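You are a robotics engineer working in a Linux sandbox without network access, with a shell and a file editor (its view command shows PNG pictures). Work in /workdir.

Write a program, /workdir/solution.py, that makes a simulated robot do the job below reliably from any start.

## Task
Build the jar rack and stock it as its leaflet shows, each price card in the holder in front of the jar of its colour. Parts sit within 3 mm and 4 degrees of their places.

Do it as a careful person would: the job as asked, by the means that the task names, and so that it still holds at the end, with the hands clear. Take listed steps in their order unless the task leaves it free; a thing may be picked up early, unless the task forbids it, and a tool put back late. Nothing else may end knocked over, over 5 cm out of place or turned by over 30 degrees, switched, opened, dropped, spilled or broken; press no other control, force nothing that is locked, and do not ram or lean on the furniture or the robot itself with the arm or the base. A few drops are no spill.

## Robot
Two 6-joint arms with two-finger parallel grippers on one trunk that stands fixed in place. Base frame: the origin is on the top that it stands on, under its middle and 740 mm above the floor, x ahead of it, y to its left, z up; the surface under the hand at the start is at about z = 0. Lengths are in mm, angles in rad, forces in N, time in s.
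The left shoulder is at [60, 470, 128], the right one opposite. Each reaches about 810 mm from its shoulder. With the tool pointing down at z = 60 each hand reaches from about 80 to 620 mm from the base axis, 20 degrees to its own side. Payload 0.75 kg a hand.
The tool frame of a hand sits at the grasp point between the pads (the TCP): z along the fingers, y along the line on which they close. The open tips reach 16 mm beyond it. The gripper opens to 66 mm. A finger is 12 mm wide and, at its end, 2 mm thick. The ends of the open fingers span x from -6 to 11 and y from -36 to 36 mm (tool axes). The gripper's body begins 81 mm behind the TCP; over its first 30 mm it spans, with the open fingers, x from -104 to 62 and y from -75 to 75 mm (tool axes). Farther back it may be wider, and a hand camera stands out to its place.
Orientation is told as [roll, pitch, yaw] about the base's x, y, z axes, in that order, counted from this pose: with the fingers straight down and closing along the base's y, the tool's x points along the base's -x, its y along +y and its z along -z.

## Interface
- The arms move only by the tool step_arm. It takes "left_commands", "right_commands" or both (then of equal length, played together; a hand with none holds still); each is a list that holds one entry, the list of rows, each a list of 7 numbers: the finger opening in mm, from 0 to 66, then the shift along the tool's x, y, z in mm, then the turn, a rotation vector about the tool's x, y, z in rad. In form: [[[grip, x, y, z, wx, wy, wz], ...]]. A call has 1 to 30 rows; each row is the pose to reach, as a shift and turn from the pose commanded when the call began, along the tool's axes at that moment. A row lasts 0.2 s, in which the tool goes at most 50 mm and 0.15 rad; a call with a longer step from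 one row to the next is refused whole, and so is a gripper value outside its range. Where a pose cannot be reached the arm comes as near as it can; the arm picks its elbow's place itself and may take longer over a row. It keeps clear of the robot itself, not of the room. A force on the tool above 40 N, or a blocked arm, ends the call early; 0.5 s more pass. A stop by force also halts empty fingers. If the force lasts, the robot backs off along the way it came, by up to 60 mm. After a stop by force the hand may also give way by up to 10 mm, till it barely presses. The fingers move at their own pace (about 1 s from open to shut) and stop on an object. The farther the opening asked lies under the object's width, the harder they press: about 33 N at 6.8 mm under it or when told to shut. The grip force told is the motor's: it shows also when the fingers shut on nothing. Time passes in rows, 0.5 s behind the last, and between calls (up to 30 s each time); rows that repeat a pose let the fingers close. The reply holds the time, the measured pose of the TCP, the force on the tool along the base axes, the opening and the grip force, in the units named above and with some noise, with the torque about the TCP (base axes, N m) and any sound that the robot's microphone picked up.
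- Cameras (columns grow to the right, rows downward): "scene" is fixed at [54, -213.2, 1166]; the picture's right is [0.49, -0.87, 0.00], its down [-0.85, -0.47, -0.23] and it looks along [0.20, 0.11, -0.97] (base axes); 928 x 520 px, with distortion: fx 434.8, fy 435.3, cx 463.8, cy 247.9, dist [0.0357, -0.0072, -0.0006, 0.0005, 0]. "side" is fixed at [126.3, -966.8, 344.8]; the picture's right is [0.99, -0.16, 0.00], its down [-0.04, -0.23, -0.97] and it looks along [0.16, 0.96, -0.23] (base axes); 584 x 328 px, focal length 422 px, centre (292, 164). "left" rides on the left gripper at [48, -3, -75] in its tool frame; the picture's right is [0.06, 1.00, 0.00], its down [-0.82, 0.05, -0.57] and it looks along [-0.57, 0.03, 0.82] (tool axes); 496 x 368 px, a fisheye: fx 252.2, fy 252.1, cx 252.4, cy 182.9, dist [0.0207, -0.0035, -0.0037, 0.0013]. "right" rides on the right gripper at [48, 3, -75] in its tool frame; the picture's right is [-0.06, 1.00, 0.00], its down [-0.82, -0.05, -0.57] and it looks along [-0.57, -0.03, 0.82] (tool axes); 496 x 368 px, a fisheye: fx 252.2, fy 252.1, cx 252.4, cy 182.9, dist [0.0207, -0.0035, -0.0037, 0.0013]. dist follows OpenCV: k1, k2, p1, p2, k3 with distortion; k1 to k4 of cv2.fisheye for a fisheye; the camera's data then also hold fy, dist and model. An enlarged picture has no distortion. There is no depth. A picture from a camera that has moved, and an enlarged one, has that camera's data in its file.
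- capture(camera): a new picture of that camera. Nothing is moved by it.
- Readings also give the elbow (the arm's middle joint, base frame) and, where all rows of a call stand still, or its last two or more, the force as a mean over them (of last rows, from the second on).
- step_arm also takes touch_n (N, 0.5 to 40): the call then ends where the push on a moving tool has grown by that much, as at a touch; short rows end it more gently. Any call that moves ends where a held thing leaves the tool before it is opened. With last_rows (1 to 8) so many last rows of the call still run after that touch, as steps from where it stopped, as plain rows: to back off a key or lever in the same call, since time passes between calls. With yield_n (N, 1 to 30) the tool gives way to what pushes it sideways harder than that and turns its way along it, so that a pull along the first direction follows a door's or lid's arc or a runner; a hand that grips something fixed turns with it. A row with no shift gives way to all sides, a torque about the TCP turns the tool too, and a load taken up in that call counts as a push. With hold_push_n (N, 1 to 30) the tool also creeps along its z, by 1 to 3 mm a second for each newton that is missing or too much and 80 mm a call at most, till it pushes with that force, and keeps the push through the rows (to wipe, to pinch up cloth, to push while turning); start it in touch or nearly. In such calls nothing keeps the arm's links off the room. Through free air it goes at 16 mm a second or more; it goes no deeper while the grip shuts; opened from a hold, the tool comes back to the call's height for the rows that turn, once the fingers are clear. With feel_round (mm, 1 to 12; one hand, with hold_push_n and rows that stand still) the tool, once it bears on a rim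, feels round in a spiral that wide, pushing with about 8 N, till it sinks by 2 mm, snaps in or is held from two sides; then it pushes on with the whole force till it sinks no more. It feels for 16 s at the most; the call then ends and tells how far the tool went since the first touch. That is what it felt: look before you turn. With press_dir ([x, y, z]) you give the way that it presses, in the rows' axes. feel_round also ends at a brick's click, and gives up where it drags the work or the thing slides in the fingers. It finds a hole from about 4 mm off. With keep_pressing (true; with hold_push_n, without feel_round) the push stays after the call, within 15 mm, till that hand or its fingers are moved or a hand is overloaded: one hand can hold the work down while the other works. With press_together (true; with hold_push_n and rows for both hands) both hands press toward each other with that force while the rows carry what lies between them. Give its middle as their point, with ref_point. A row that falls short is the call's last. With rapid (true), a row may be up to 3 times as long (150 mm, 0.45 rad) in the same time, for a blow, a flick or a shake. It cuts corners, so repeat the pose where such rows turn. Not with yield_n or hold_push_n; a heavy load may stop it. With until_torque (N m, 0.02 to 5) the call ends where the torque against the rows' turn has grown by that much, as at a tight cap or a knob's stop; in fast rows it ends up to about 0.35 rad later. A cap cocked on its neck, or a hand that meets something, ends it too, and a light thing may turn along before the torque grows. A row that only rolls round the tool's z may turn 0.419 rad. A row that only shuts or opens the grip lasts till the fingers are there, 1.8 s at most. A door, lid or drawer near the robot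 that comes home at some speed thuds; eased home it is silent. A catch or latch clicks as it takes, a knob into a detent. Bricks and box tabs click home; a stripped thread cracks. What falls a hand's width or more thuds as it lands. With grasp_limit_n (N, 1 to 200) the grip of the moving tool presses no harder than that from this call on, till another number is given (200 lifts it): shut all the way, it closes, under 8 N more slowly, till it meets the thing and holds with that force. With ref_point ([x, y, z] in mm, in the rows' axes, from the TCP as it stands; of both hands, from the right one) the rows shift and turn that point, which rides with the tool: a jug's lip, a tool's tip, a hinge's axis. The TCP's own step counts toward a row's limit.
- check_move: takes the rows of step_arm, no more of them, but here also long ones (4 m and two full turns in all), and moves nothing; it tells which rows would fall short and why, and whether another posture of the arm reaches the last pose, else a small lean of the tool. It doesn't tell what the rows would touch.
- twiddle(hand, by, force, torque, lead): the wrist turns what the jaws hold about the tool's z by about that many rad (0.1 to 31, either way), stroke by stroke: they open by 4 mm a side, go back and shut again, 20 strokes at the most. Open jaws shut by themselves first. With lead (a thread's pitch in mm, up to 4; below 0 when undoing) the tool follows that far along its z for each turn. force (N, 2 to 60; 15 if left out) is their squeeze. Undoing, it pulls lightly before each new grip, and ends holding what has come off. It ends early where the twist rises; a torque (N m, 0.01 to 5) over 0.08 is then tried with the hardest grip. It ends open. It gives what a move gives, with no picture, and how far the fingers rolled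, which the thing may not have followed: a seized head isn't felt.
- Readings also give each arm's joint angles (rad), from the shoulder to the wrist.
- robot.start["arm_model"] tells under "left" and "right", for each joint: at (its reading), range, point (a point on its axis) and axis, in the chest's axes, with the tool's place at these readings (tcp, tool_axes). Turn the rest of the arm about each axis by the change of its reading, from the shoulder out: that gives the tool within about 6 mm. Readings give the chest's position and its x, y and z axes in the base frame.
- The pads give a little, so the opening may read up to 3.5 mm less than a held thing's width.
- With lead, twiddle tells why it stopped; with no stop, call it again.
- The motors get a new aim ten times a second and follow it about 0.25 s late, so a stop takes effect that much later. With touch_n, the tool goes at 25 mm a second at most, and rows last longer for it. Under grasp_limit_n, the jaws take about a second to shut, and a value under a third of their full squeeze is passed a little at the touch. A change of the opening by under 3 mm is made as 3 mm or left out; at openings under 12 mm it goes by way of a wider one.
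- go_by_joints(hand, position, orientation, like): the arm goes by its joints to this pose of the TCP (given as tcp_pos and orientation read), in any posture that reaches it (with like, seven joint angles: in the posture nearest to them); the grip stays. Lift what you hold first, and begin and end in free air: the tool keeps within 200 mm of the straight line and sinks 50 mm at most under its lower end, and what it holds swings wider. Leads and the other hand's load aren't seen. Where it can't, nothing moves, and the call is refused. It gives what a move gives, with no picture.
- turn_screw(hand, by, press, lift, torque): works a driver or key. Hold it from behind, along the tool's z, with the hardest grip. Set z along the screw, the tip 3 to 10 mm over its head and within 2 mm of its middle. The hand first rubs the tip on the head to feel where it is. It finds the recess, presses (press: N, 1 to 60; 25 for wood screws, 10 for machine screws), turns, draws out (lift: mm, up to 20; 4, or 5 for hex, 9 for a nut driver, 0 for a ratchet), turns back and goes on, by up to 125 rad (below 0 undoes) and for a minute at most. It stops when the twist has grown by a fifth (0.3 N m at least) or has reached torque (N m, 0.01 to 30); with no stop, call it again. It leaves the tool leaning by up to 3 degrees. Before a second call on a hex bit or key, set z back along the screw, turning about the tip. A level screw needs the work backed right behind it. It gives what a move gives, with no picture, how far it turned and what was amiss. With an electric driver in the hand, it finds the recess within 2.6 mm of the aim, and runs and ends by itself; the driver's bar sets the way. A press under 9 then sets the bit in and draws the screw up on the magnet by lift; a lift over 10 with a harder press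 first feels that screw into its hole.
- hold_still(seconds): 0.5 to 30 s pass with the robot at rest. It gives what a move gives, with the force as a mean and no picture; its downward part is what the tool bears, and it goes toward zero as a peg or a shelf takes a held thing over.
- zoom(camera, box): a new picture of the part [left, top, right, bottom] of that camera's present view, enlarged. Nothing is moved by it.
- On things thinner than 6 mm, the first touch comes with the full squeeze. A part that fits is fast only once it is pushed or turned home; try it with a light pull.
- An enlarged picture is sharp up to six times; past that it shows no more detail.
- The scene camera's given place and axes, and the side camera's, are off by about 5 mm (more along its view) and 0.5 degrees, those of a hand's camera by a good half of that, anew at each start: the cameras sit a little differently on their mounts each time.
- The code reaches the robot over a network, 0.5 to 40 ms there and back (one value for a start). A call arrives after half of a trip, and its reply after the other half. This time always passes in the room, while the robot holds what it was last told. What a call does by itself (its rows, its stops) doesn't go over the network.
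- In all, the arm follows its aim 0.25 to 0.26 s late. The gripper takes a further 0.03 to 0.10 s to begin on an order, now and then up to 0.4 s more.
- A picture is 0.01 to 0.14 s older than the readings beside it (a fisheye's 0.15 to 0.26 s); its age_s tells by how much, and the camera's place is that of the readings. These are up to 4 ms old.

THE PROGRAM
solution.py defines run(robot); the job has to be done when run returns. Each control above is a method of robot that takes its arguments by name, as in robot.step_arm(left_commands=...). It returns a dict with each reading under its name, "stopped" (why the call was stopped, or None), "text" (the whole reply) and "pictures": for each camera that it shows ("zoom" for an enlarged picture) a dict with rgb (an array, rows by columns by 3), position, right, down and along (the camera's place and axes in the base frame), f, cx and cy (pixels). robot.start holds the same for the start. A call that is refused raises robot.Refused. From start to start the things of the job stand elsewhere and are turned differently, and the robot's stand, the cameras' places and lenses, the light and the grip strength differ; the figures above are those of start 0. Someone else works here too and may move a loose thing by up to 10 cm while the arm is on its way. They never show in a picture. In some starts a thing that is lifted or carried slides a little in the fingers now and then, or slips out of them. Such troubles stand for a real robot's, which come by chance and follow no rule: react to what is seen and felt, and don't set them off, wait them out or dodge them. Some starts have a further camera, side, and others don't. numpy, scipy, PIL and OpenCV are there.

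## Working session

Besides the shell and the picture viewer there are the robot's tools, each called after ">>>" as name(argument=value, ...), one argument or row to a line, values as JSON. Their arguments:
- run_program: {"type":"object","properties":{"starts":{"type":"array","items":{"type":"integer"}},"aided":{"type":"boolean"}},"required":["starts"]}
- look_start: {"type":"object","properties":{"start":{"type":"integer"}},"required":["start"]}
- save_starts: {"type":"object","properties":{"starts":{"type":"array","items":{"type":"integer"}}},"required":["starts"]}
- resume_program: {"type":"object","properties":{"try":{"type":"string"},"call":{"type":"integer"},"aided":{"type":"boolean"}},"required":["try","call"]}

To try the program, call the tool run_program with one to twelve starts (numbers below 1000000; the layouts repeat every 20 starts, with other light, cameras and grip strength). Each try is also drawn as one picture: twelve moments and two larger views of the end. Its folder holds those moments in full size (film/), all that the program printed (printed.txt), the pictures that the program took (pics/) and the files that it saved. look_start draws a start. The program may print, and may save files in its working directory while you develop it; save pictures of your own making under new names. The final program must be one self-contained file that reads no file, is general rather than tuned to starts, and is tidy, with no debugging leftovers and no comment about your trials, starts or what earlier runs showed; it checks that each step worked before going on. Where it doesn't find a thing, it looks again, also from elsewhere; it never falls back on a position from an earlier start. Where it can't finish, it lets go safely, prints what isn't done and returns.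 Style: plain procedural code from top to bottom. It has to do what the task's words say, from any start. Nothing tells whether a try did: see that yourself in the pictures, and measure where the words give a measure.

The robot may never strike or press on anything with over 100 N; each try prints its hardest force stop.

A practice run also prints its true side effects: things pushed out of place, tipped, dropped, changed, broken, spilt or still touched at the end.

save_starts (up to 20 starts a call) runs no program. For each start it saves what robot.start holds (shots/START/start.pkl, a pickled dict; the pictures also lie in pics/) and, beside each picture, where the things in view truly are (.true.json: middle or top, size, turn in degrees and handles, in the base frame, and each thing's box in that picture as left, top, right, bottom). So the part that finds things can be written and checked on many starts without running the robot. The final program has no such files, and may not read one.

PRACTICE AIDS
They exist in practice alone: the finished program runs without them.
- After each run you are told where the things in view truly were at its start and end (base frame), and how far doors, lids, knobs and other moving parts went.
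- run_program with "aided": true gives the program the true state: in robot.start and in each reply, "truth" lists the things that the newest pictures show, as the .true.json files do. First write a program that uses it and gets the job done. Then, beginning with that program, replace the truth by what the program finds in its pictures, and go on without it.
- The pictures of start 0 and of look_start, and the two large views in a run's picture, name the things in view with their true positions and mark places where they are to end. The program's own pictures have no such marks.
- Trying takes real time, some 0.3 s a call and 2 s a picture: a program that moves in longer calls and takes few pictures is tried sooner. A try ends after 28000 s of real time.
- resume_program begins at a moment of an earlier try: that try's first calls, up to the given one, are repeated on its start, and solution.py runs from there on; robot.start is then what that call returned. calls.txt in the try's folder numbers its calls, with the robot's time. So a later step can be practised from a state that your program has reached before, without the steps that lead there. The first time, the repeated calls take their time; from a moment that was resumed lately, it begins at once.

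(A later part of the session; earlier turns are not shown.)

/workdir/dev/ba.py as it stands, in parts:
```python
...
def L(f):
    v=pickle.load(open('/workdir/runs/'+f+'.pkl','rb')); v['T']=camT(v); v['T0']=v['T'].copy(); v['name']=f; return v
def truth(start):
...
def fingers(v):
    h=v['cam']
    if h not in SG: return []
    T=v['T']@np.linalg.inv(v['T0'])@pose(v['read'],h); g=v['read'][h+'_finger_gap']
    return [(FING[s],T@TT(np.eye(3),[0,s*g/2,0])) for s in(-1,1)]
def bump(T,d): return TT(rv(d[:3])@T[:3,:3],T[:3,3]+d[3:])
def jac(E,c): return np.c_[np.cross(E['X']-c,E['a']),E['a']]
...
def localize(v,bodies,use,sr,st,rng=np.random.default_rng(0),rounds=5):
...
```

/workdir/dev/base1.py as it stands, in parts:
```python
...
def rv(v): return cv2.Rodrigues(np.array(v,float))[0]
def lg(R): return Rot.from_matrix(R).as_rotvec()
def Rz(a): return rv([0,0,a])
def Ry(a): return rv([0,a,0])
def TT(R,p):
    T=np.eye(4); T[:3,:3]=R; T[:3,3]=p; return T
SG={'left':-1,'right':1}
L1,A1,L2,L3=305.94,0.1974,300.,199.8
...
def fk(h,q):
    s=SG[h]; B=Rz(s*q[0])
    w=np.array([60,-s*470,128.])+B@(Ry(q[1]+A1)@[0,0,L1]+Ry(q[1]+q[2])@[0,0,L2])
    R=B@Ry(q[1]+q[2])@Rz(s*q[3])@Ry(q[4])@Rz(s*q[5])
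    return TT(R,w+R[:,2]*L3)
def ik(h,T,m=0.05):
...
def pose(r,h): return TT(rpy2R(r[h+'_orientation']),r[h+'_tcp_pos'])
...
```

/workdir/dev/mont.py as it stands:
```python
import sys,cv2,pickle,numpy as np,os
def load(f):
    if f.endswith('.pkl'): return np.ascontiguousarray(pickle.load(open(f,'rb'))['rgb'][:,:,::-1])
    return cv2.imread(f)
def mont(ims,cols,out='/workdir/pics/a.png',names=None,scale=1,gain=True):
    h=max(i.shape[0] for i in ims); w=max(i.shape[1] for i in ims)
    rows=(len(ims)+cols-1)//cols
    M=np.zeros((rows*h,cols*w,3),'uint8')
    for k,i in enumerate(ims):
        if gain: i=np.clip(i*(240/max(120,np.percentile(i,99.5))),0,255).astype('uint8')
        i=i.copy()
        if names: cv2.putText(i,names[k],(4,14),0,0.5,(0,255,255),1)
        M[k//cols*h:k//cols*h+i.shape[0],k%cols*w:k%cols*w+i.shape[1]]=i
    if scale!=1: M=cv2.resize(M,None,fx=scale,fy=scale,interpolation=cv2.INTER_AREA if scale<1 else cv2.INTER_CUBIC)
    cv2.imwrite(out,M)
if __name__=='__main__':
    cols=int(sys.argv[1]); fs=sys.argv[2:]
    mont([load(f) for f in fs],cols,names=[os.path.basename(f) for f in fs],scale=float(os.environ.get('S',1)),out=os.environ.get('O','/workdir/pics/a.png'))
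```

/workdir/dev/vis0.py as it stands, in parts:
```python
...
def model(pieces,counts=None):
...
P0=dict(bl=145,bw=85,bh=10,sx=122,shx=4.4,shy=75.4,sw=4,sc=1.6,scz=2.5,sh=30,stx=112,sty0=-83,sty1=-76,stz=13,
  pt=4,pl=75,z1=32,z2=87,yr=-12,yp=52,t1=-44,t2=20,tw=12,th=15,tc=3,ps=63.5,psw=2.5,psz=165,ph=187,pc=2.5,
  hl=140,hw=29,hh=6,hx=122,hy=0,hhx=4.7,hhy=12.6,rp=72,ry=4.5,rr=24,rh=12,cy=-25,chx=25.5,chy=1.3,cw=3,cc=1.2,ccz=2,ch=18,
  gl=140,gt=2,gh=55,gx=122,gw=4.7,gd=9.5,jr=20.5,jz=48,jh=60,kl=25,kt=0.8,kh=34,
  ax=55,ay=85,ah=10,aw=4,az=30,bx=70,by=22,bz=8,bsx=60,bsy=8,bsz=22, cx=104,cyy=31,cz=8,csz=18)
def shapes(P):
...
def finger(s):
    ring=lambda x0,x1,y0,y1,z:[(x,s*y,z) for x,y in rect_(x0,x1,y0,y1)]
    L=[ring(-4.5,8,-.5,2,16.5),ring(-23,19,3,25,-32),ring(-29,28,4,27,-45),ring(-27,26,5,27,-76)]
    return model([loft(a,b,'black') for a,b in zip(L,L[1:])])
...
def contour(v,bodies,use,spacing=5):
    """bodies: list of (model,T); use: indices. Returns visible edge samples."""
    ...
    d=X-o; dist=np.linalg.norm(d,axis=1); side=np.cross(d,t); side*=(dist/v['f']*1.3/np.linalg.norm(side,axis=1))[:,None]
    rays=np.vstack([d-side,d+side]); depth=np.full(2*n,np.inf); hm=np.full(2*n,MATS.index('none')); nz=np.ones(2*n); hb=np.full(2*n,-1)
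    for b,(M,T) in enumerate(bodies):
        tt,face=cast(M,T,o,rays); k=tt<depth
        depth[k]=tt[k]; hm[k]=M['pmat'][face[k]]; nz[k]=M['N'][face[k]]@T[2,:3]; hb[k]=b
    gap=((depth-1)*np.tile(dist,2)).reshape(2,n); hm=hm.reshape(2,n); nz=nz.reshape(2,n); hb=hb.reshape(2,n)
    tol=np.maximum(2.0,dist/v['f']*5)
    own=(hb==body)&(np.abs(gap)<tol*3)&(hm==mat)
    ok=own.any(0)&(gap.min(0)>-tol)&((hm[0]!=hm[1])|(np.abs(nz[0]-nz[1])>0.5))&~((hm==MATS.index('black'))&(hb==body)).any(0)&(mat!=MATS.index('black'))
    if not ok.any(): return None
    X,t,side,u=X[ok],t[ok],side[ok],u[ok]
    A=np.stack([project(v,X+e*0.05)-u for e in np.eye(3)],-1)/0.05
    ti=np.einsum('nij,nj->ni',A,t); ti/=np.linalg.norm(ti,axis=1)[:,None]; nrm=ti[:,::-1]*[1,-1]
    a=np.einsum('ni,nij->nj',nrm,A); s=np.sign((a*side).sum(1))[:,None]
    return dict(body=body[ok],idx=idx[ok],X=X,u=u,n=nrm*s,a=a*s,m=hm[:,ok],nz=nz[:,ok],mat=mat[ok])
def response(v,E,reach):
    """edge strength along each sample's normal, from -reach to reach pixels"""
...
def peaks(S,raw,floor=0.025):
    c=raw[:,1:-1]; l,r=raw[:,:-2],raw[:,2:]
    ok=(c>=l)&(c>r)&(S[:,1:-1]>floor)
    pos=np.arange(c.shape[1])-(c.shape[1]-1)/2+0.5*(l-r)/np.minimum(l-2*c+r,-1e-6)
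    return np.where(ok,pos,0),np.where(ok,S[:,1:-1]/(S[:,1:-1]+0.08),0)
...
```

View /workdir/pics/a.png

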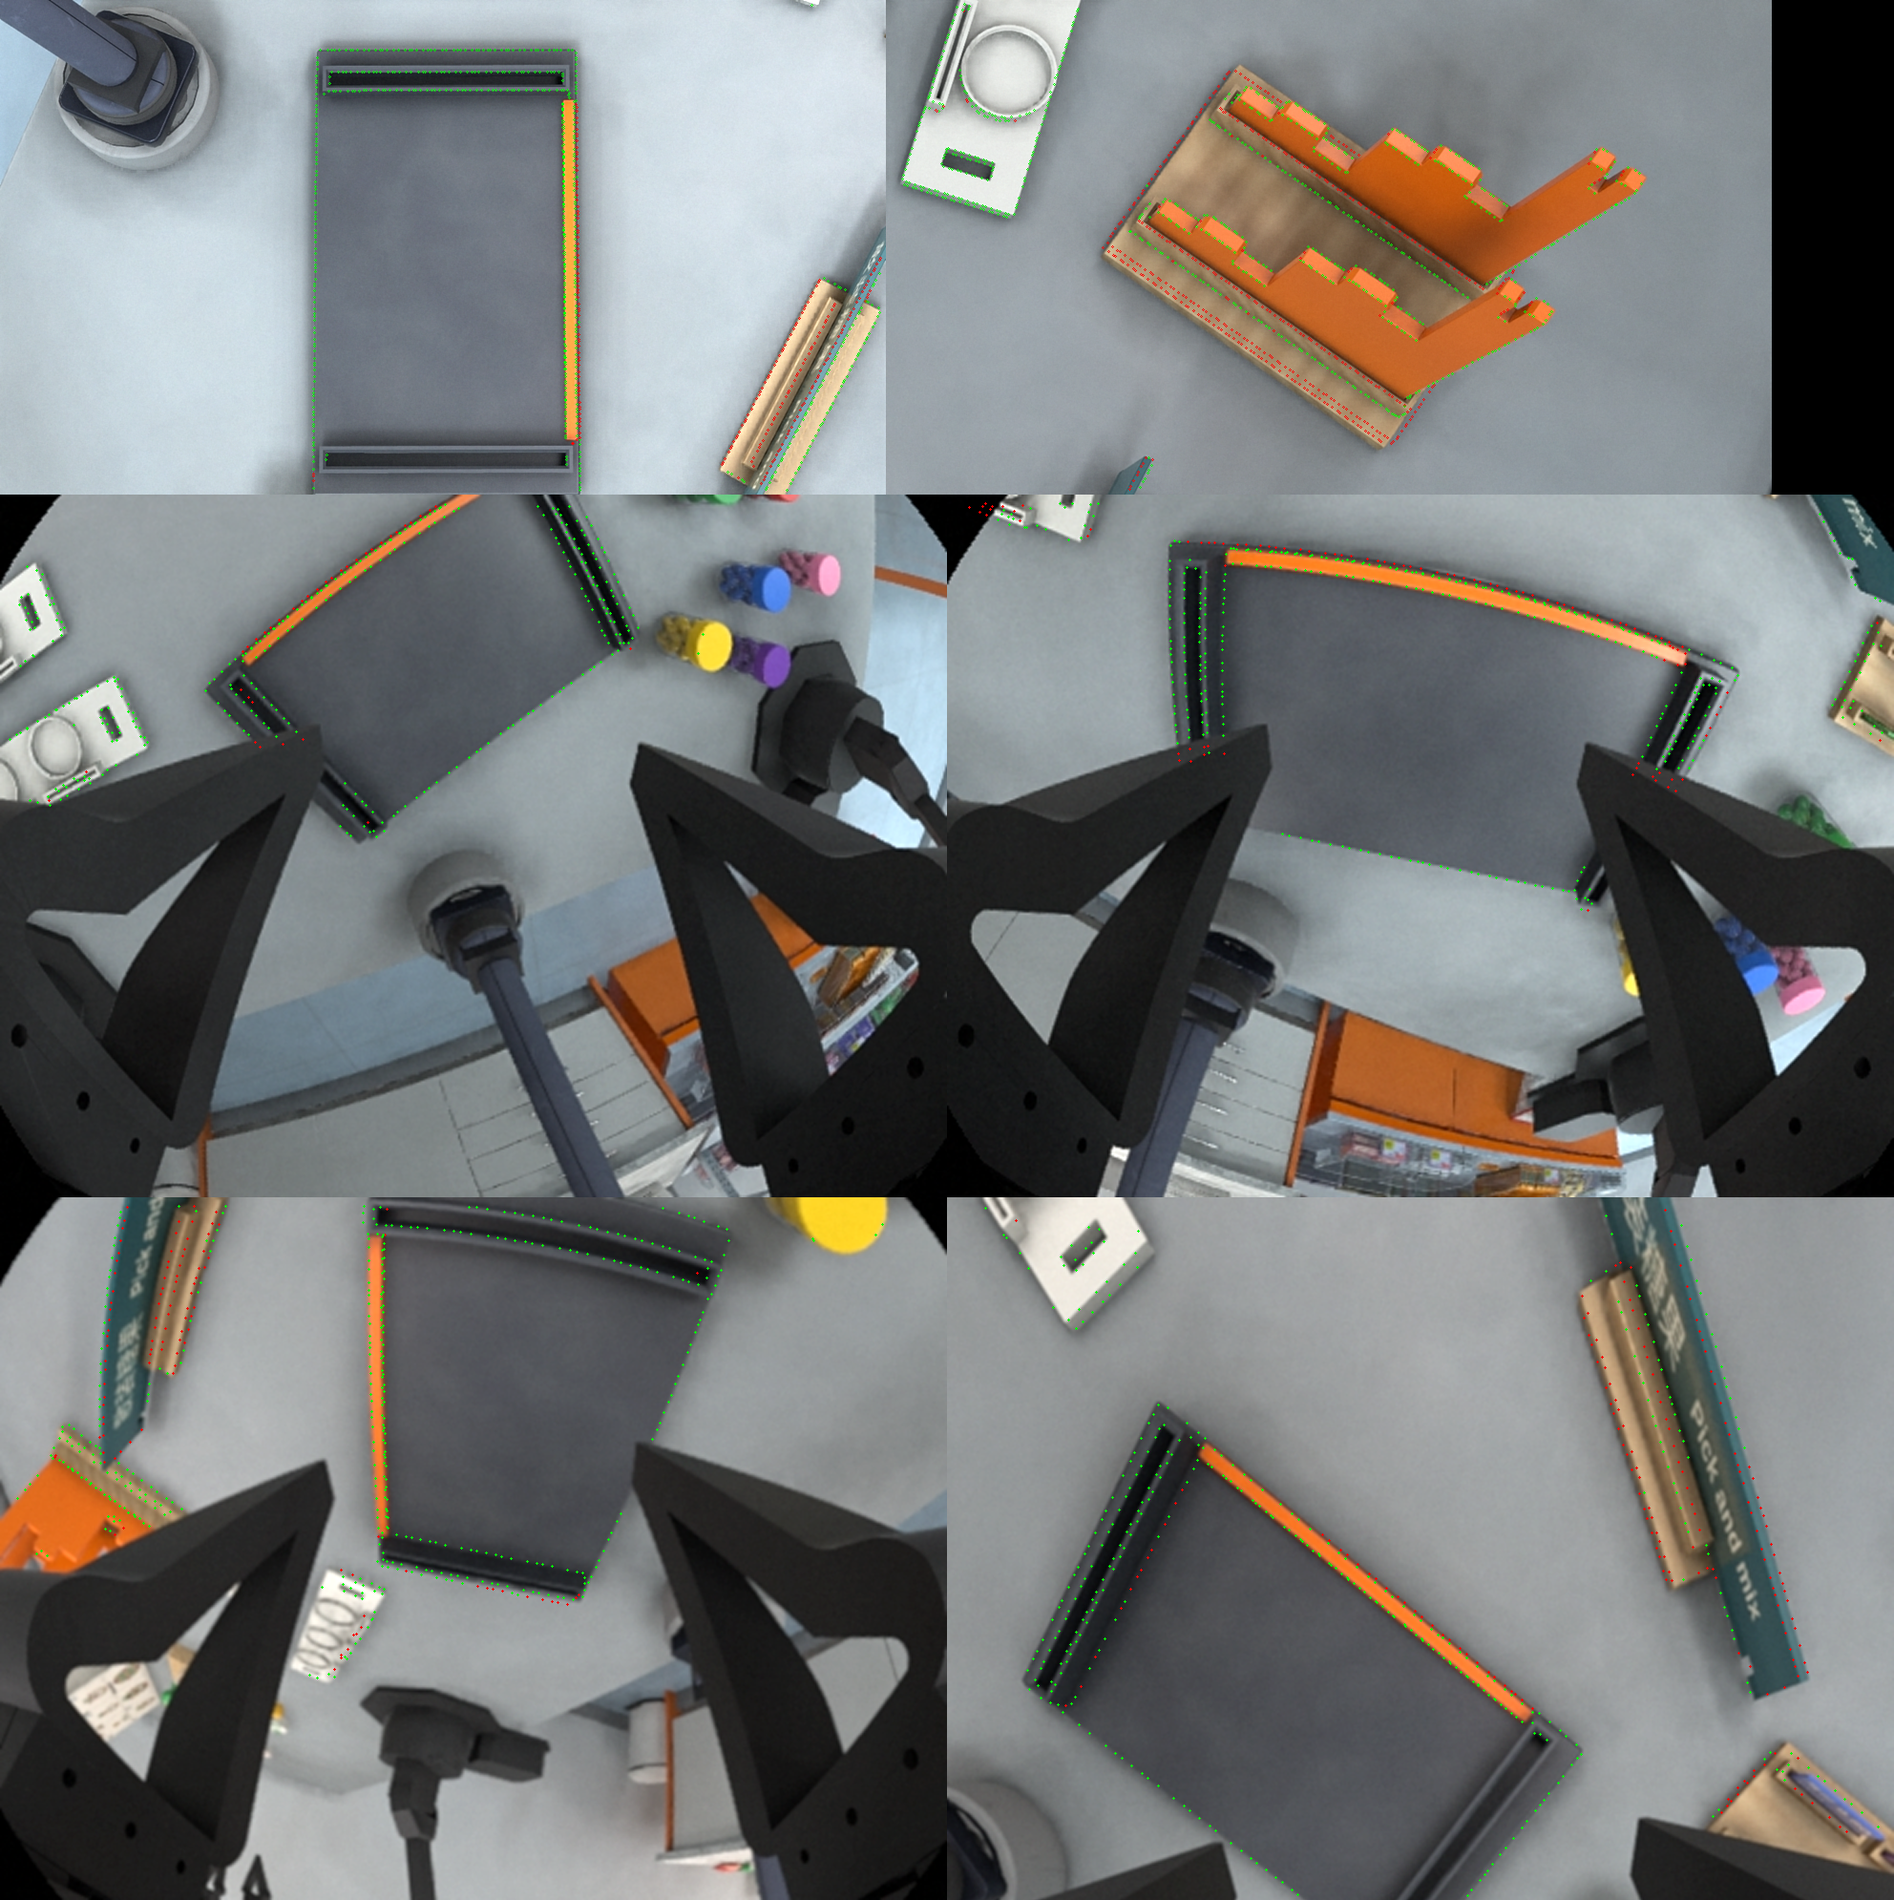

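```bash
cd /workdir; python3 - <<'EOF'
import re
s=open('dev/vis0.py').read()
s=s.replace("    ok=own.any(0)&(gap","    nz=nz-0.6*(gap>tol+1)\n    ok=own.any(0)&(gap")
s=s.replace("ring(-29,28,4,27,-45)","ring(-29,30,4,27,-42)").replace("ring(-4.5,8,-.5,2,16.5),ring(-23,19,3,25,-32)","ring(-5,10,-1,3,17),ring(-23,22,3,25,-30)")
open('dev/vis0.py','w').write(s)
EOF
cat > dev/ba2.py <<'EOF'
from ba import *
import os
sets={0:sorted(glob.glob('/workdir/runs/005_start0/*.pkl'))+[f for f in sorted(glob.glob('/workdir/runs/006_start0/*.pkl')) if os.path.basename(f)[:4] in('sock','hold','hole','tab1')],
 7:sorted(glob.glob('/workdir/runs/005_start7/*.pkl')),
 1:[f for f in sorted(glob.glob('/workdir/runs/004_start1/*.pkl')) if os.path.basename(f)[:4] in('card','base','sign','pane','shel')]}
P=dict(P0); Ms={k:model(p) for k,p in shapes(P).items()}
stations=[]; objs={}
for s,fs in sets.items():
    objs[s]=truth(s); st={}
    for f in fs:
        v=L(f[len('/workdir/runs/'):-4])
        if v['cam'] in('scene','side') and 'dist' in v or v['name'].endswith('side'): continue
        st.setdefault((v['cam'],tuple(v['position'].round(0))),[]).append(v)
    for k,vs in st.items():
        vs.sort(key=lambda v:v['f']); v=vs[0]
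        bodies=[(Ms[k],T) for k,T in objs[s]]
        E,r,w=localize(v,bodies,range(len(bodies)),0.04 if v['cam'] in SG else 0.006,6,rounds=6)
        if E is None or w.mean()<0.4: print('bad',v['name'],E and w.mean()); continue
        stations.append(dict(s=s,vs=vs,T=v['T'],T0=v['T0']))
print(len(stations))
keys=[k for k in P if k not in('bl','hl','pl','ph','jh','gl','gh','kh','sh','ah','bz','cz')]
obj0={s:[T.copy() for k,T in o] for s,o in objs.items()}
for it,sig in enumerate([4,3,2.5,2,1.5,1.2,1,1,1,0.8,0.8]):
    Ms={k:model(p) for k,p in shapes(P).items()}
    dX={k:np.zeros((len(M['X']),3,len(keys)),'f') for k,M in Ms.items()}
    for j,kk in enumerate(keys):
        S=shapes({**P,kk:P[kk]+0.01})
        for k in Ms: dX[k][:,:,j]=(model(S[k],Ms[k]['counts'])['X']-Ms[k]['X'])/0.01
    off={}; n=len(keys)
    for s in objs: off[s]=n; n+=6*len(objs[s])
    n0=n; n+=6*len(stations)
    H=np.zeros((n,n)); g=np.zeros(n); tot=[];
    for j,kk in enumerate(keys): H[j,j]+=1/2**2; g[j]+=(P0[kk]-P[kk])/2**2
    for s in objs:
        for b,(k,T) in enumerate(objs[s]):
            tilt=0.1 if 'card' in k else 0.01 if k in('panel','sign') else 1e-4
            sd=np.array([tilt,tilt,0.006,.4,.4,0.3 if k in('panel','sign') or 'card' in k else 0.01])
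            if 'stand' in k or 'card' in k: sd[3:5]=1.5
            i=off[s]+6*b+np.arange(6); T0=obj0[s][b]
            H[i,i]+=1/sd**2; g[i]-=np.r_[lg(T[:3,:3]@T0[:3,:3].T),T[:3,3]-T0[:3,3]]/sd**2
    for c,st in enumerate(stations):
        s=st['s']; bodies=[(Ms[k],T) for k,T in objs[s]]; i=n0+6*c+np.arange(6); sd=np.array([.1]*3+[15]*3)
        H[i,i]+=1/sd**2; g[i]-=np.r_[lg(st['T'][:3,:3]@st['T0'][:3,:3].T),st['T'][:3,3]-st['T0'][:3,3]]/sd**2
        st['q']=[]; st['H']=np.zeros((6,6))
        for v in st['vs']:
            v['T']=st['T']; E=contour(v,bodies+fingers(v),range(len(bodies)),5)
            if E is None: continue
            sg=sig*np.maximum(1,np.linalg.norm(E['a'],axis=1)*(0.7 if it<6 else 0.3))
            pos,q=peaks(*response(v,E,int(min(40,3*sg.max()+3)))); m,w=assoc2=(lambda p:((p*pos).sum(1)/(p.sum(1)+1e-9),p.sum(1)/(p.sum(1)+.05)))(q*np.exp(-.5*(pos/sg[:,None])**2))
            del v['img']
            J=np.zeros((len(m),n)); J[:,i]=-jac(E,st['T'][:3,3])
            for b in np.unique(E['body']):
                k=E['body']==b; name,T=objs[s][b]
                J[k,off[s]+6*b:off[s]+6*b+6]=jac(E,T[:3,3])[k]
                J[k,:len(keys)]=np.einsum('ni,nij->nj',E['a'][k]@T[:3,:3],dX[name][E['idx'][k]])
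            W=w/4*(0.1 if 'dist' in v else 1); nzc=np.flatnonzero(np.abs(J).sum(0)); Jc=J[:,nzc]
            H[np.ix_(nzc,nzc)]+=Jc.T@(Jc*W[:,None]); g+=J.T@(W*m); tot.append((w.mean(),np.sqrt((w*m*m).sum()/(w.sum()+1e-9))))
            st['q'].append(w.mean()); st['H']+=J[:,i].T@(J[:,i]*W[:,None])
    d=np.linalg.solve(H,g)
    for j,kk in enumerate(keys): P[kk]+=d[j]
    for s in objs:
        for b,o in enumerate(objs[s]): o[1]=bump(o[1],d[off[s]+6*b:off[s]+6*b+6])
    for c,st in enumerate(stations): st['T']=bump(st['T'],d[n0+6*c:n0+6*c+6])
    print(it,np.mean(tot,0).round(3),flush=True)
C=np.sqrt(np.diag(np.linalg.inv(H)))
print(' '.join('%s=%.2f(%.2f)'%(k,P[k],C[j]) for j,k in enumerate(keys)))
for s in objs:
    for k,T in objs[s]:
        if k in('panel','sign','card pink','card red'): print(s,k,T[:3,3].round(1),np.degrees(T[2,:2]).round(2))
pickle.dump((P,objs,[dict(s=st['s'],T=st['T'],T0=st['T0'],H=st['H'],q=st['q'],cam=st['vs'][0]['cam'],name=st['vs'][0]['name'],read=st['vs'][0]['read'],cmd=st['vs'][0].get('cmd')) for st in stations]),open('/workdir/dev/ba.pkl','wb'))
EOF
cd dev; time python3 ba2.py
```

```text
bad 004_start1/cards2 0.3581129885648361
139
0 [0.85  2.345]
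1 [0.848 1.48 ]
2 [0.843 1.275]
3 [0.835 1.115]
4 [0.822 0.958]
5 [0.807 0.849]
6 [0.781 0.728]
7 [0.781 0.691]
8 [0.781 0.681]
9 [0.758 0.619]
10 [0.756 0.61 ]
bw=85.64(0.03) bh=14.14(0.04) sx=122.18(0.02) shx=3.95(0.07) shy=75.11(0.08) sw=4.51(0.07) sc=1.58(0.07) scz=3.12(1.94) stx=109.81(0.09) sty0=-82.63(0.03) sty1=-76.00(0.03) stz=16.90(0.05) pt=3.95(0.02) z1=33.70(0.14) z2=87.80(0.13) yr=-11.41(0.08) yp=52.82(0.10) t1=-43.63(0.09) t2=20.37(0.10) tw=11.98(0.05) th=14.03(0.07) tc=2.88(0.11) ps=63.82(0.15) psw=2.84(0.13) psz=164.61(0.32) pc=0.46(0.47) hw=29.02(0.02) hh=7.20(0.05) hx=122.10(0.03) hy=0.01(0.05) hhx=4.78(0.02) hhy=12.78(0.04) rp=72.07(0.04) ry=5.12(0.03) rr=24.08(0.02) rh=13.50(0.06) cy=-24.57(0.03) chx=25.50(0.03) chy=1.17(0.02) cw=3.10(0.02) cc=0.86(0.17) ccz=1.27(0.06) ch=17.53(0.07) gt=1.80(0.05) gx=122.29(0.36) gw=4.61(0.36) gd=9.64(0.33) jr=20.27(0.03) jz=47.41(0.31) kl=24.79(0.06) kt=0.76(0.03) ax=59.81(0.04) ay=82.72(0.05) aw=3.84(0.03) az=26.20(0.05) bx=70.02(0.11) by=21.91(0.07) bsx=59.88(0.15) bsy=13.34(0.09) bsz=22.48(0.12) cx=102.74(0.10) cyy=33.68(0.04) csz=17.64(0.06)
0 panel [535.1 295.9  10.2] [-0.15  0.29]
0 panel [535.3 225.9   9.8] [-0.13  0.1 ]
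0 sign [475.2  19.3   8.3] [0.16 0.48]
0 card red [ 433.6 -336.     8.4] [-0.03 -3.75]
0 card pink [ 433.9 -268.     8.3] [-0.23 -3.83]
7 panel [540.9 292.7   9.7] [ 0.07 -0.05]
7 panel [524.  224.9   9.8] [ 0.   -0.04]
7 sign [469.8 -18.9   8.2] [0.22 0.57]
7 card red [ 469.7 -366.4    8.4] [ 0.64 -2.23]
7 card pink [ 443.8 -302.9    8.3] [-0.16 -2.35]
1 panel [541.5 225.8  10.2] [-0.15  0.21]
1 panel [506.1 165.3  10.2] [0.16 0.18]
1 sign [489.7 -82.2   8.4] [-0.03  0.25]
1 card red [ 462.6 -433.1    8. ] [-0.25 -5.71]
1 card pink [ 453.1 -365.9    8.5] [-0.08 -7.42]
real	1m26.050s
user	2m38.879s
sys	0m0.830s
```

```bash
cd /workdir/dev; cat > armerr.py <<'EOF'
from ba import *
from scipy.optimize import least_squares
np.set_printoptions(linewidth=200,suppress=True,precision=2)
P,objs,sts=pickle.load(open('ba.pkl','rb'))
def diff(A,B): return np.r_[np.degrees(lg(A[:3,:3]@B[:3,:3].T)),A[:3,3]-B[:3,3]]
def grav(h,q):
    # unit gravity torques
    def U(q):
        T=fk(h,q); w=T[:3,3]-T[:3,2]*L3; e=128+L1*np.cos(q[1]+A1)
        return 0.8*e+1.0*w[2]+0.8*(T[2,3]-T[2,2]*115-T[2,0]*12)
    return -np.array([(U(q+e*1e-4)-U(q))/1e-4 for e in np.eye(6)])*9.81e-3
for s in(0,7):
  for h in SG:
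    S=[st for st in sts if st['s']==s and st['cam']==h and '005' in st['name'] and np.mean(st['q'])>0.6]
    Q=[ik(h,pose(st['read'],h),-1) for st in S]; Gv=[grav(h,q) for q in Q]
    mount=np.linalg.inv(pose(S[0]['read'],h))@S[0]['T0']
    def res(x,mode):
        out=[]
        for st,q,g in zip(S,Q,Gv):
            dq=x[:6].copy()
            if mode>=1: dq+=x[12:18]*g
            if mode>=2: dq+=x[18:24]*np.tanh(g/0.05)
            M=bump(mount,x[6:12]*[1,1,1,100,100,100]); T=fk(h,q+dq)@M
            if mode>=3: T=TT(rv(x[24:27]),x[27:30]*100)@T
            out.append(diff(st['T'],T))
        return np.array(out)
    print('start',s,h,len(S),'raw rms',np.sqrt((res(np.zeros(30),0)**2).mean(0)))
    for mode in range(4):
        f=least_squares(lambda x:np.r_[(res(x,mode)*[4,4,4,1,1,1]).ravel(),x*20],np.zeros(30),loss='soft_l1'); x=f.x
        print(' mode',mode,'rms',np.sqrt((res(x,mode)**2).mean(0)),'dq',np.degrees(x[:6]),'mount',np.degrees(x[6:9]),x[9:12]*100,*(['\n        comp',np.degrees(x[12:18]),'back',np.degrees(x[18:24])] if mode else []),*([np.degrees(x[24:27]),x[27:]*100] if mode==3 else []))
    if s==0 and h=='left':
        for st,q,g in zip(S,Q,Gv):
            Tt=st['T']@np.linalg.inv(mount); print(q,np.degrees(ik(h,Tt,-1)-q),g,diff(Tt,fk(h,q)))
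EOF
python3 armerr.py
```

```text
start 0 left 30 raw rms [1.27 1.04 0.42 2.56 4.12 1.76]
 mode 0 rms [0.31 0.3  0.22 1.53 1.15 1.13] dq [-1.02 -0.57  0.61  1.69 -0.22 -0.67] mount [0.17 0.26 0.72] [-2.29 -0.03  1.61]
 mode 1 rms [0.32 0.28 0.2  1.34 1.27 1.04] dq [-1.04 -0.13  1.93  1.75 -0.19 -0.67] mount [0.18 0.27 0.75] [-2.46 -0.09  1.77] 
        comp [ 0.   -0.05 -0.27  0.39  0.43 -0.48] back [0. 0. 0. 0. 0. 0.]
 mode 2 rms [0.31 0.28 0.2  1.34 1.24 1.02] dq [-1.04 -0.07  0.87  1.69 -0.16 -0.67] mount [0.16 0.28 0.74] [-2.4  -0.07  1.87] 
        comp [ 0.   -0.05 -0.23  1.17 -0.14 -0.04] back [ 0.   -0.07  0.87 -0.25  0.09 -0.08]
 mode 3 rms [0.16 0.17 0.08 1.12 1.02 0.56] dq [-0.4  -0.44 -0.37  1.13 -0.08 -0.33] mount [0.2  0.25 0.42] [-2.74 -0.13  2.15] 
        comp [-0.    0.02  0.2   0.27 -0.17  0.02] back [-0.   -0.44 -0.37 -0.07  0.05 -0.  ] [-0.25  0.57 -0.04] [0.3  1.06 1.28]
[ 0.42 -0.73  2.6   0.61  0.95 -2.48] [-0.33 -0.27  0.83  1.44 -0.57 -1.  ] [-0.    1.26  5.25 -0.37  0.09 -0.05] [-0.99  0.03  0.28 -1.15 -1.08 -1.55]
[ 1.1   0.3   1.07  0.11  1.52 -2.36] [-0.98 -0.67  1.11  1.72 -0.51 -1.29] [-0.    9.    5.29 -0.13  0.1  -0.02] [-0.85  1.12 -0.53  1.11  3.05  0.24]
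[ 1.22  0.28  1.24 -0.04  1.65 -2.62] [-0.34 -1.56  2.3   0.94 -1.4  -0.8 ] [-0.    8.77  5.19 -0.02 -0.1   0.  ] [-0.93  0.67 -0.55 -2.37  4.44 -0.28]
[0.08 0.04 1.56 0.57 1.8  2.52] [-0.88 -0.6   1.43  1.08 -0.76 -1.72] [-0.    6.91  5.06 -0.29 -0.21 -0.05] [-1.54 -0.61 -0.07 -1.25  1.64 -1.44]
[ 1.1   0.79  0.57  0.02  1.88 -1.57] [-0.6  -1.31  2.23  1.66 -1.12 -0.89] [-0.   11.64  5.11 -0.11 -0.07  0.01] [-1.    1.42 -0.58 -1.08  1.94  1.21]
[1.14 0.56 0.67 0.08 1.84 2.26] [-1.56 -2.61  4.61  2.08 -2.73 -1.95] [-0.   10.31  4.98  0.02 -0.    0.  ] [-1.62  1.3  -0.81  4.09  6.52  0.31]
[ 0.51 -0.59  2.27  0.6   0.95 -1.71] [-1.03  0.21  0.29  1.99  0.2  -1.76] [-0.    2.6   5.6  -0.39  0.25 -0.04] [-1.05  0.39 -0.14  0.94 -0.26 -0.03]
[ 0.77 -0.56  2.4   0.38  0.8   1.88] [-2.73 -0.19  1.15  4.22 -0.41 -4.96] [-0.    2.64  5.41 -0.1   0.27  0.03] [-1.72  0.43 -0.03  2.79  2.95 -2.18]
[ 0.   -0.64  2.18  0.49  1.77 -1.64] [ 0.04 -0.47  0.83  1.06 -0.57 -0.49] [-0.    1.8   5.17 -0.39 -0.1   0.01] [-1.15 -0.37 -0.23 -1.46 -3.46 -1.31]
[0.96 0.23 1.25 0.35 1.81 0.14] [-1.11  0.12  0.11  1.97  0.06 -1.49] [-0.    8.48  5.26 -0.22 -0.    0.03] [-1.48  1.64 -0.47  1.64  0.09  1.07]
[0.99 0.31 0.97 0.42 1.79 1.38] [-1.1  -0.52  1.06  1.82 -0.67 -1.53] [-0.    8.94  5.13 -0.17  0.07  0.01] [-1.56  1.07 -0.54  2.1   1.66  1.27]
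[ 0.95  0.33  1.07  0.05  1.94 -2.64] [-0.92 -2.13  2.99  1.31 -1.66 -1.34] [-0.    8.97  5.01 -0.08 -0.21  0.  ] [-1.64  0.75 -0.5  -2.    6.36  0.92]
[ 0.68  0.04  1.62  0.51  1.4  -2.49] [-0.84 -0.62  1.12  1.62 -0.34 -1.45] [-0.    7.11  5.27 -0.38 -0.02 -0.04] [-1.45  0.52 -0.1  -0.99  2.11  0.8 ]
[ 0.91 -0.03  1.83  0.24  1.32 -1.54] [-0.85 -0.73  1.24  1.88 -0.63 -1.57] [-0.    6.5   5.18 -0.24  0.01 -0.  ] [-1.46  1.08 -0.08 -2.48  1.73 -0.44]
[ 0.88  0.35  1.26  0.03  1.56 -1.3 ] [-0.74 -0.28  0.68  1.74 -0.34 -1.32] [-0.    9.33  5.3  -0.11  0.    0.  ] [-1.15  1.36 -0.49 -1.14  0.96 -1.04]
[ 0.82 -0.94  2.64  0.33  0.73 -2.27] [-0.6  -0.41  0.99  1.81 -0.78 -1.26] [-0.    0.36  5.66 -0.23  0.37 -0.06] [-0.96  0.37  0.2  -1.15 -0.09 -2.73]
[ 1.21  0.23  1.22 -0.05  1.59  2.83] [-0.95 -1.59  2.35  1.46 -1.62 -1.3 ] [-0.    8.48  5.24  0.06 -0.03  0.01] [-1.22  0.93 -0.57  0.45  4.97 -0.42]
[ 1.14 -0.36  1.87 -0.22  1.35 -2.36] [-1.42 -1.43  1.77  1.72 -1.22 -1.65] [-0.    4.16  5.41  0.08  0.12 -0.  ] [-1.01  0.89 -0.47 -0.86  5.55 -3.38]
[ 0.84  0.27  1.62  0.45  1.49 -0.66] [-0.58  0.35 -0.32  1.68  0.43 -1.24] [-0.    8.49  4.98 -0.32 -0.1   0.04] [-1.38  1.33 -0.17  0.16 -2.24  1.88]
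[ 0.86  0.17  1.27  0.1   1.67 -1.24] [-0.96 -0.17  0.59  1.85 -0.18 -1.39] [-0.    8.1   5.3  -0.15  0.05  0.  ] [-1.12  1.42 -0.63 -0.33  1.21 -1.2 ]
[ 1.17  0.36  1.11  0.01  1.74 -1.47] [-0.45 -1.2   1.63  1.37 -0.87 -0.89] [-0.    9.36  5.24 -0.1  -0.03  0.01] [-0.98  1.13 -0.56 -2.62  2.89  1.08]
[ 1.23  0.04  1.64 -0.03  1.58  2.03] [-1.54 -0.96  1.18  1.65 -0.96 -1.89] [-0.    6.96  5.16  0.1  -0.11 -0.01] [-1.3   1.47 -0.19  2.43  3.71 -0.32]
[ 0.9  -0.16  1.65  0.45  1.3   1.22] [-1.51  0.28 -0.02  2.24  0.19 -1.98] [-0.    5.86  5.53 -0.19  0.23  0.04] [-1.34  0.96 -0.4   3.81  0.22  1.5 ]
[ 1.14  0.57  0.7  -0.07  1.84 -1.16] [-0.67 -0.61  0.95  1.68 -0.51 -0.85] [-0.   10.55  5.12 -0.04  0.05 -0.  ] [-0.78  1.39 -0.69 -0.27  1.3   0.27]
[ 0.49 -0.08  1.86  0.57  1.34 -0.34] [-0.99  0.66 -0.09  1.95  0.21 -1.85] [-0.    6.23  5.3  -0.36  0.07  0.05] [-1.75  0.64 -0.26  2.85 -1.23  0.16]
[ 1.14  0.11  1.61  0.02  1.42 -2.25] [-0.85 -1.07  1.36  1.56 -0.76 -1.27] [-0.    7.54  5.18 -0.08 -0.05 -0.  ] [-1.11  1.17 -0.17 -1.35  3.73  0.38]
[ 1.2   0.37  1.35 -0.01  1.46 -1.85] [-0.37 -1.35  1.94  1.39 -1.33 -0.69] [-0.    9.4   5.18 -0.08 -0.05  0.  ] [-1.21  1.02 -0.1  -3.25  3.02  0.71]
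[ 0.4  -0.03  1.43  0.29  1.69 -1.98] [-0.3  -0.65  1.08  0.94 -0.49 -0.88] [-0.    6.48  5.21 -0.27  0.01 -0.02] [-0.95  0.08 -0.57 -2.93 -0.22 -0.71]
[ 0.93  0.23  1.51  0.11  1.58 -2.18] [-0.66 -1.17  1.66  1.42 -0.93 -1.31] [-0.    8.28  5.06 -0.15 -0.17  0.01] [-1.43  0.92 -0.27 -2.91  3.12  0.32]
[ 0.99  0.13  1.6   0.1   1.5  -0.16] [-1.1   0.11  0.16  1.99 -0.18 -1.62] [-0.    7.76  5.28 -0.08  0.04  0.01] [-1.24  1.69 -0.18  0.67 -0.28 -0.75]
start 0 right 31 raw rms [1.28 1.62 2.28 2.22 2.73 3.92]
 mode 0 rms [0.21 0.23 0.07 1.14 1.17 0.82] dq [ 0.57  0.54 -0.97 -1.62  0.76 -0.54] mount [-0.57  0.01 -1.06] [-2.8   1.61 -2.87]
 mode 1 rms [0.2  0.22 0.06 1.15 1.19 0.79] dq [ 0.58  0.77 -0.87 -1.6   0.81 -0.54] mount [-0.55  0.01 -1.06] [-2.72  1.63 -3.15] 
        comp [-0.   -0.02 -0.02  0.05 -0.37 -0.38] back [0. 0. 0. 0. 0. 0.]
 mode 2 rms [0.19 0.22 0.06 1.15 1.21 0.79] dq [ 0.58  0.39 -0.46 -1.61  0.85 -0.54] mount [-0.55  0.01 -1.06] [-2.7   1.64 -3.18] 
        comp [-0.   -0.02 -0.01  0.08 -0.28  0.01] back [ 0.    0.39 -0.46 -0.01 -0.07 -0.03]
 mode 3 rms [0.18 0.18 0.06 0.89 1.11 0.79] dq [ 0.7  -0.14 -0.62 -1.76  0.84 -0.64] mount [-0.56  0.02 -1.15] [-2.61  1.57 -4.56] 
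        comp [-0.   -0.02  0.07 -0.53 -0.6   0.13] back [ 0.   -0.14 -0.62 -0.02 -0.05 -0.04] [-0.81  0.65 -0.28] [-0.42  0.12 -6.52]
start 7 left 29 raw rms [3.61 3.52 4.77 4.1  4.4  5.55]
 mode 0 rms [0.28 0.24 0.26 2.2  2.03 2.47] dq [-1.   -1.46  1.52  4.28 -1.98  1.79] mount [ 0.04  0.12 -1.74] [-2.6   0.07  0.96]
 mode 1 rms [0.35 0.25 0.24 2.15 2.03 1.73] dq [-0.99 -1.94  3.81  4.32 -1.97  1.8 ] mount [ 0.07  0.08 -1.8 ] [-2.68  0.18  1.17] 
        comp [-0.    0.05 -0.43  0.45  0.56 -1.92] back [0. 0. 0. 0. 0. 0.]
 mode 2 rms [0.36 0.24 0.24 2.15 2.02 1.73] dq [-0.99 -0.98  1.88  4.3  -1.95  1.8 ] mount [ 0.07  0.09 -1.8 ] [-2.66  0.19  1.21] 
        comp [ 0.    0.06 -0.43  0.87  0.75  0.19] back [-0.   -0.98  1.88 -0.13 -0.05 -0.19]
 mode 3 rms [0.2  0.21 0.11 1.03 1.06 0.71] dq [-0.12  0.16 -0.2   3.81 -1.15  1.83] mount [ 0.02  0.17 -1.79] [-2.89  0.11 -2.07] 
        comp [-0.   -0.01 -0.11 -0.11 -0.41  0.08] back [-0.    0.16 -0.2  -0.03  0.01 -0.09] [-0.31  0.34  1.08] [-0.16  1.79 -1.54]
start 7 right 29 raw rms [3.32 1.32 1.97 8.79 5.27 4.19]
 mode 0 rms [0.33 0.38 0.17 3.15 1.93 2.76] dq [ 1.   -1.41  1.48  0.81 -3.87  1.17] mount [0.27 0.05 1.  ] [0.74 0.57 0.19]
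 mode 1 rms [0.41 0.33 0.15 2.84 2.64 1.21] dq [ 1.02 -2.48  4.65  0.78 -3.87  1.2 ] mount [ 0.26 -0.    0.98] [0.76 0.7  0.42] 
        comp [-0.    0.12 -0.6  -0.29  1.65 -0.01] back [0. 0. 0. 0. 0. 0.]
 mode 2 rms [0.38 0.33 0.14 2.83 2.73 1.24] dq [ 1.02 -1.24  2.43  0.78 -3.87  1.2 ] mount [0.27 0.03 0.98] [0.81 0.71 0.31] 
        comp [-0.    0.12 -0.64 -0.09  2.63 -0.07] back [ 0.   -1.24  2.43 -0.06 -0.17  0.02]
 mode 3 rms [0.23 0.2  0.08 1.36 1.18 0.68] dq [ 1.12 -0.06  0.23  0.97 -3.79  0.52] mount [ 0.32 -0.03  0.49] [ 0.51  0.16 -1.21] 
        comp [-0.    0.02 -0.04  0.39  0.18  0.13] back [-0.   -0.06  0.23 -0.04 -0.02 -0.  ] [ 0.08 -0.11 -1.3 ] [-0.96  1.12  2.4 ]
```

```bash
cd /workdir/dev; cat > armerr2.py <<'EOF'
from ba import *
np.set_printoptions(linewidth=200,suppress=True,precision=2)
P,objs,sts=pickle.load(open('ba.pkl','rb'))
def frames(h,q):
    s=SG[h]; B=Rz(s*q[0]); sh=np.array([60,-s*470,128.]); e=sh+B@Ry(q[1]+A1)@[0,0,L1]; F=B@Ry(q[1]+q[2]); w=e+F@[0,0,L2]
    F2=F@Rz(s*q[3]); W=F2@Ry(q[4]); R=W@Rz(s*q[5])
    return [TT(np.eye(3),sh),TT(B,sh),TT(B@Ry(q[1]+A1),sh),TT(F,e),TT(F2,w),TT(W,w),TT(R,w+R[:,2]*L3)]
def cols(F,c):
    R=F[:3,:3]; return np.block([[R,np.zeros((3,3))],[np.cross(R.T,c-F[:3,3]).T,R]])
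for s in(0,7):
  for h in SG:
    S=[st for st in sts if st['s']==s and st['cam']==h and '005' in st['name'] and np.mean(st['q'])>0.6]
    Q=[ik(h,pose(st['read'],h),-1) for st in S]
    mount=np.linalg.inv(pose(S[0]['read'],h))@S[0]['T0']
    D=[];JJ=[];W=[];X=[]
    for st,q in zip(S,Q):
        Fs=frames(h,q); T=Fs[-1]@mount; A=st['T']
        D.append(np.r_[lg(A[:3,:3]@T[:3,:3].T),A[:3,3]-T[:3,3]]); JJ.append(np.hstack([cols(F,(T[:3,3]+A[:3,3])/2) for F in Fs]))
        W.append(np.linalg.cholesky(np.linalg.inv(np.linalg.inv(st['H'])*4+np.diag([.001**2]*3+[.3**2]*3))).T)
        X.append(np.r_[q,ik(h,st['cmd'][h],-1)-q])
    D=np.array(D);JJ=np.array(JJ);W=np.array(W);X=np.array(X)
    jo=[2,13,19,26,31,38]
    def fit(J,sd,name):
        A=np.einsum('nij,njk->nik',W,J).reshape(-1,J.shape[2]); b=np.einsum('nij,nj->ni',W,D).ravel()
        x=np.linalg.solve(A.T@A+np.diag(1/np.array(sd)**2),A.T@b); r=D-J@x
        print('  ',name,np.sqrt((r**2).mean(0))*([57.3]*3+[1]*3),'chi %.2f'%np.sqrt(((A@x-b)**2).mean())); return x,r
    print(s,h,'meas sd',np.mean([np.sqrt(np.diag(np.linalg.inv(st['H']))) for st in S],0)*([57.3]*3+[1]*3))
    sd=np.tile([.05]*3+[5]*3,7)
    base=sorted(set(list(range(6))+jo+list(range(36,42))))
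    fit(JJ[:,:,base],sd[base],'base')
    for f in range(1,6):
        k=sorted(set(base+list(range(6*f,6*f+6)))); fit(JJ[:,:,k],sd[k],'frame%d'%f)
    x,r=fit(JJ,sd,'all')
    x,r=fit(np.concatenate([JJ[:,:,base],JJ[:,:,jo]*X[:,None,6:]],2),np.r_[sd[base],[1]*6],'lag'); print('       ',x[-6:])
    x,r=fit(np.concatenate([JJ[:,:,base],JJ[:,:,jo]*X[:,None,:6]],2),np.r_[sd[base],[.1]*6],'scale'); print('       ',x[-6:]*100)
    x,r=fit(np.concatenate([JJ[:,:,base],JJ[:,:,jo]*np.sin(X[:,None,:6]),JJ[:,:,jo]*np.cos(X[:,None,:6])],2),np.r_[sd[base],[.03]*12],'sin')
EOF
python3 armerr2.py
```

```text
0 left meas sd [0.17 0.17 0.06 0.92 0.86 0.46]
   base [0.16 0.19 0.08 1.13 0.99 0.59] chi 0.57
   frame1 [0.16 0.19 0.08 1.12 0.99 0.57] chi 0.56
   frame2 [0.16 0.19 0.08 1.11 0.97 0.58] chi 0.56
   frame3 [0.16 0.19 0.08 1.11 0.98 0.58] chi 0.56
   frame4 [0.16 0.19 0.08 1.12 0.98 0.59] chi 0.57
   frame5 [0.16 0.19 0.08 1.11 0.98 0.58] chi 0.57
   all [0.16 0.19 0.07 1.09 0.99 0.55] chi 0.54
   lag [0.16 0.19 0.08 1.14 0.99 0.57] chi 0.56
        [-0.   -0.04 -0.01 -0.02 -0.03 -0.01]
   scale [0.16 0.19 0.08 1.12 0.99 0.56] chi 0.56
        [-0.02  0.18  0.11 -0.1   0.13  0.01]
   sin [0.16 0.19 0.08 1.13 0.99 0.56] chi 0.56
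0 right meas sd [0.14 0.14 0.07 0.79 0.7  0.73]
   base [0.2  0.21 0.06 0.97 1.12 0.86] chi 0.51
   frame1 [0.2  0.21 0.06 0.99 1.12 0.88] chi 0.51
   frame2 [0.2  0.21 0.06 0.96 1.1  0.87] chi 0.50
   frame3 [0.2  0.21 0.06 1.   1.13 0.86] chi 0.51
   frame4 [0.2  0.21 0.06 0.99 1.13 0.86] chi 0.50
   frame5 [0.2  0.21 0.06 0.97 1.11 0.88] chi 0.51
   all [0.2  0.21 0.06 1.   1.1  0.87] chi 0.48
   lag [0.2  0.21 0.06 0.97 1.12 0.85] chi 0.50
        [ 0.01 -0.    0.01  0.    0.07  0.02]
   scale [0.2  0.21 0.06 0.98 1.12 0.86] chi 0.50
        [ 0.01 -0.1   0.02  0.01  0.04  0.  ]
   sin [0.2  0.21 0.06 0.98 1.11 0.86] chi 0.50
7 left meas sd [0.18 0.19 0.08 1.07 0.99 0.66]
   base [0.2  0.27 0.1  1.31 0.99 0.85] chi 0.65
   frame1 [0.19 0.26 0.09 1.26 0.96 0.78] chi 0.60
   frame2 [0.2  0.25 0.09 1.2  1.02 0.86] chi 0.62
   frame3 [0.19 0.26 0.09 1.27 0.94 0.74] chi 0.58
   frame4 [0.19 0.26 0.09 1.26 0.94 0.85] chi 0.59
   frame5 [0.19 0.26 0.08 1.32 0.97 0.87] chi 0.63
   all [0.18 0.25 0.07 1.25 0.94 0.77] chi 0.52
   lag [0.19 0.25 0.1  1.28 0.96 0.88] chi 0.62
        [-0.02  0.02  0.04 -0.12  0.08  0.04]
   scale [0.2  0.26 0.11 1.28 1.   0.85] chi 0.62
        [-0.1  -0.04  0.16 -0.17  0.13  0.01]
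   sin [0.21 0.26 0.1  1.24 1.03 0.83] chi 0.60
7 right meas sd [0.15 0.17 0.07 0.95 0.8  0.58]
   base [0.25 0.2  0.09 1.27 1.32 0.74] chi 0.71
   frame1 [0.25 0.21 0.09 1.26 1.35 0.71] chi 0.70
   frame2 [0.24 0.22 0.09 1.3  1.29 0.72] chi 0.67
   frame3 [0.25 0.21 0.08 1.25 1.36 0.72] chi 0.66
   frame4 [0.25 0.21 0.09 1.26 1.34 0.75] chi 0.68
   frame5 [0.25 0.2  0.09 1.27 1.34 0.75] chi 0.69
   all [0.24 0.2  0.08 1.21 1.28 0.72] chi 0.62
   lag [0.24 0.21 0.08 1.29 1.33 0.73] chi 0.69
        [-0.    0.01  0.04 -0.    0.11  0.12]
   scale [0.25 0.2  0.09 1.26 1.29 0.76] chi 0.67
        [ 0.13  0.42  0.37 -0.12  0.18  0.01]
   sin [0.25 0.2  0.08 1.25 1.29 0.77] chi 0.66
```

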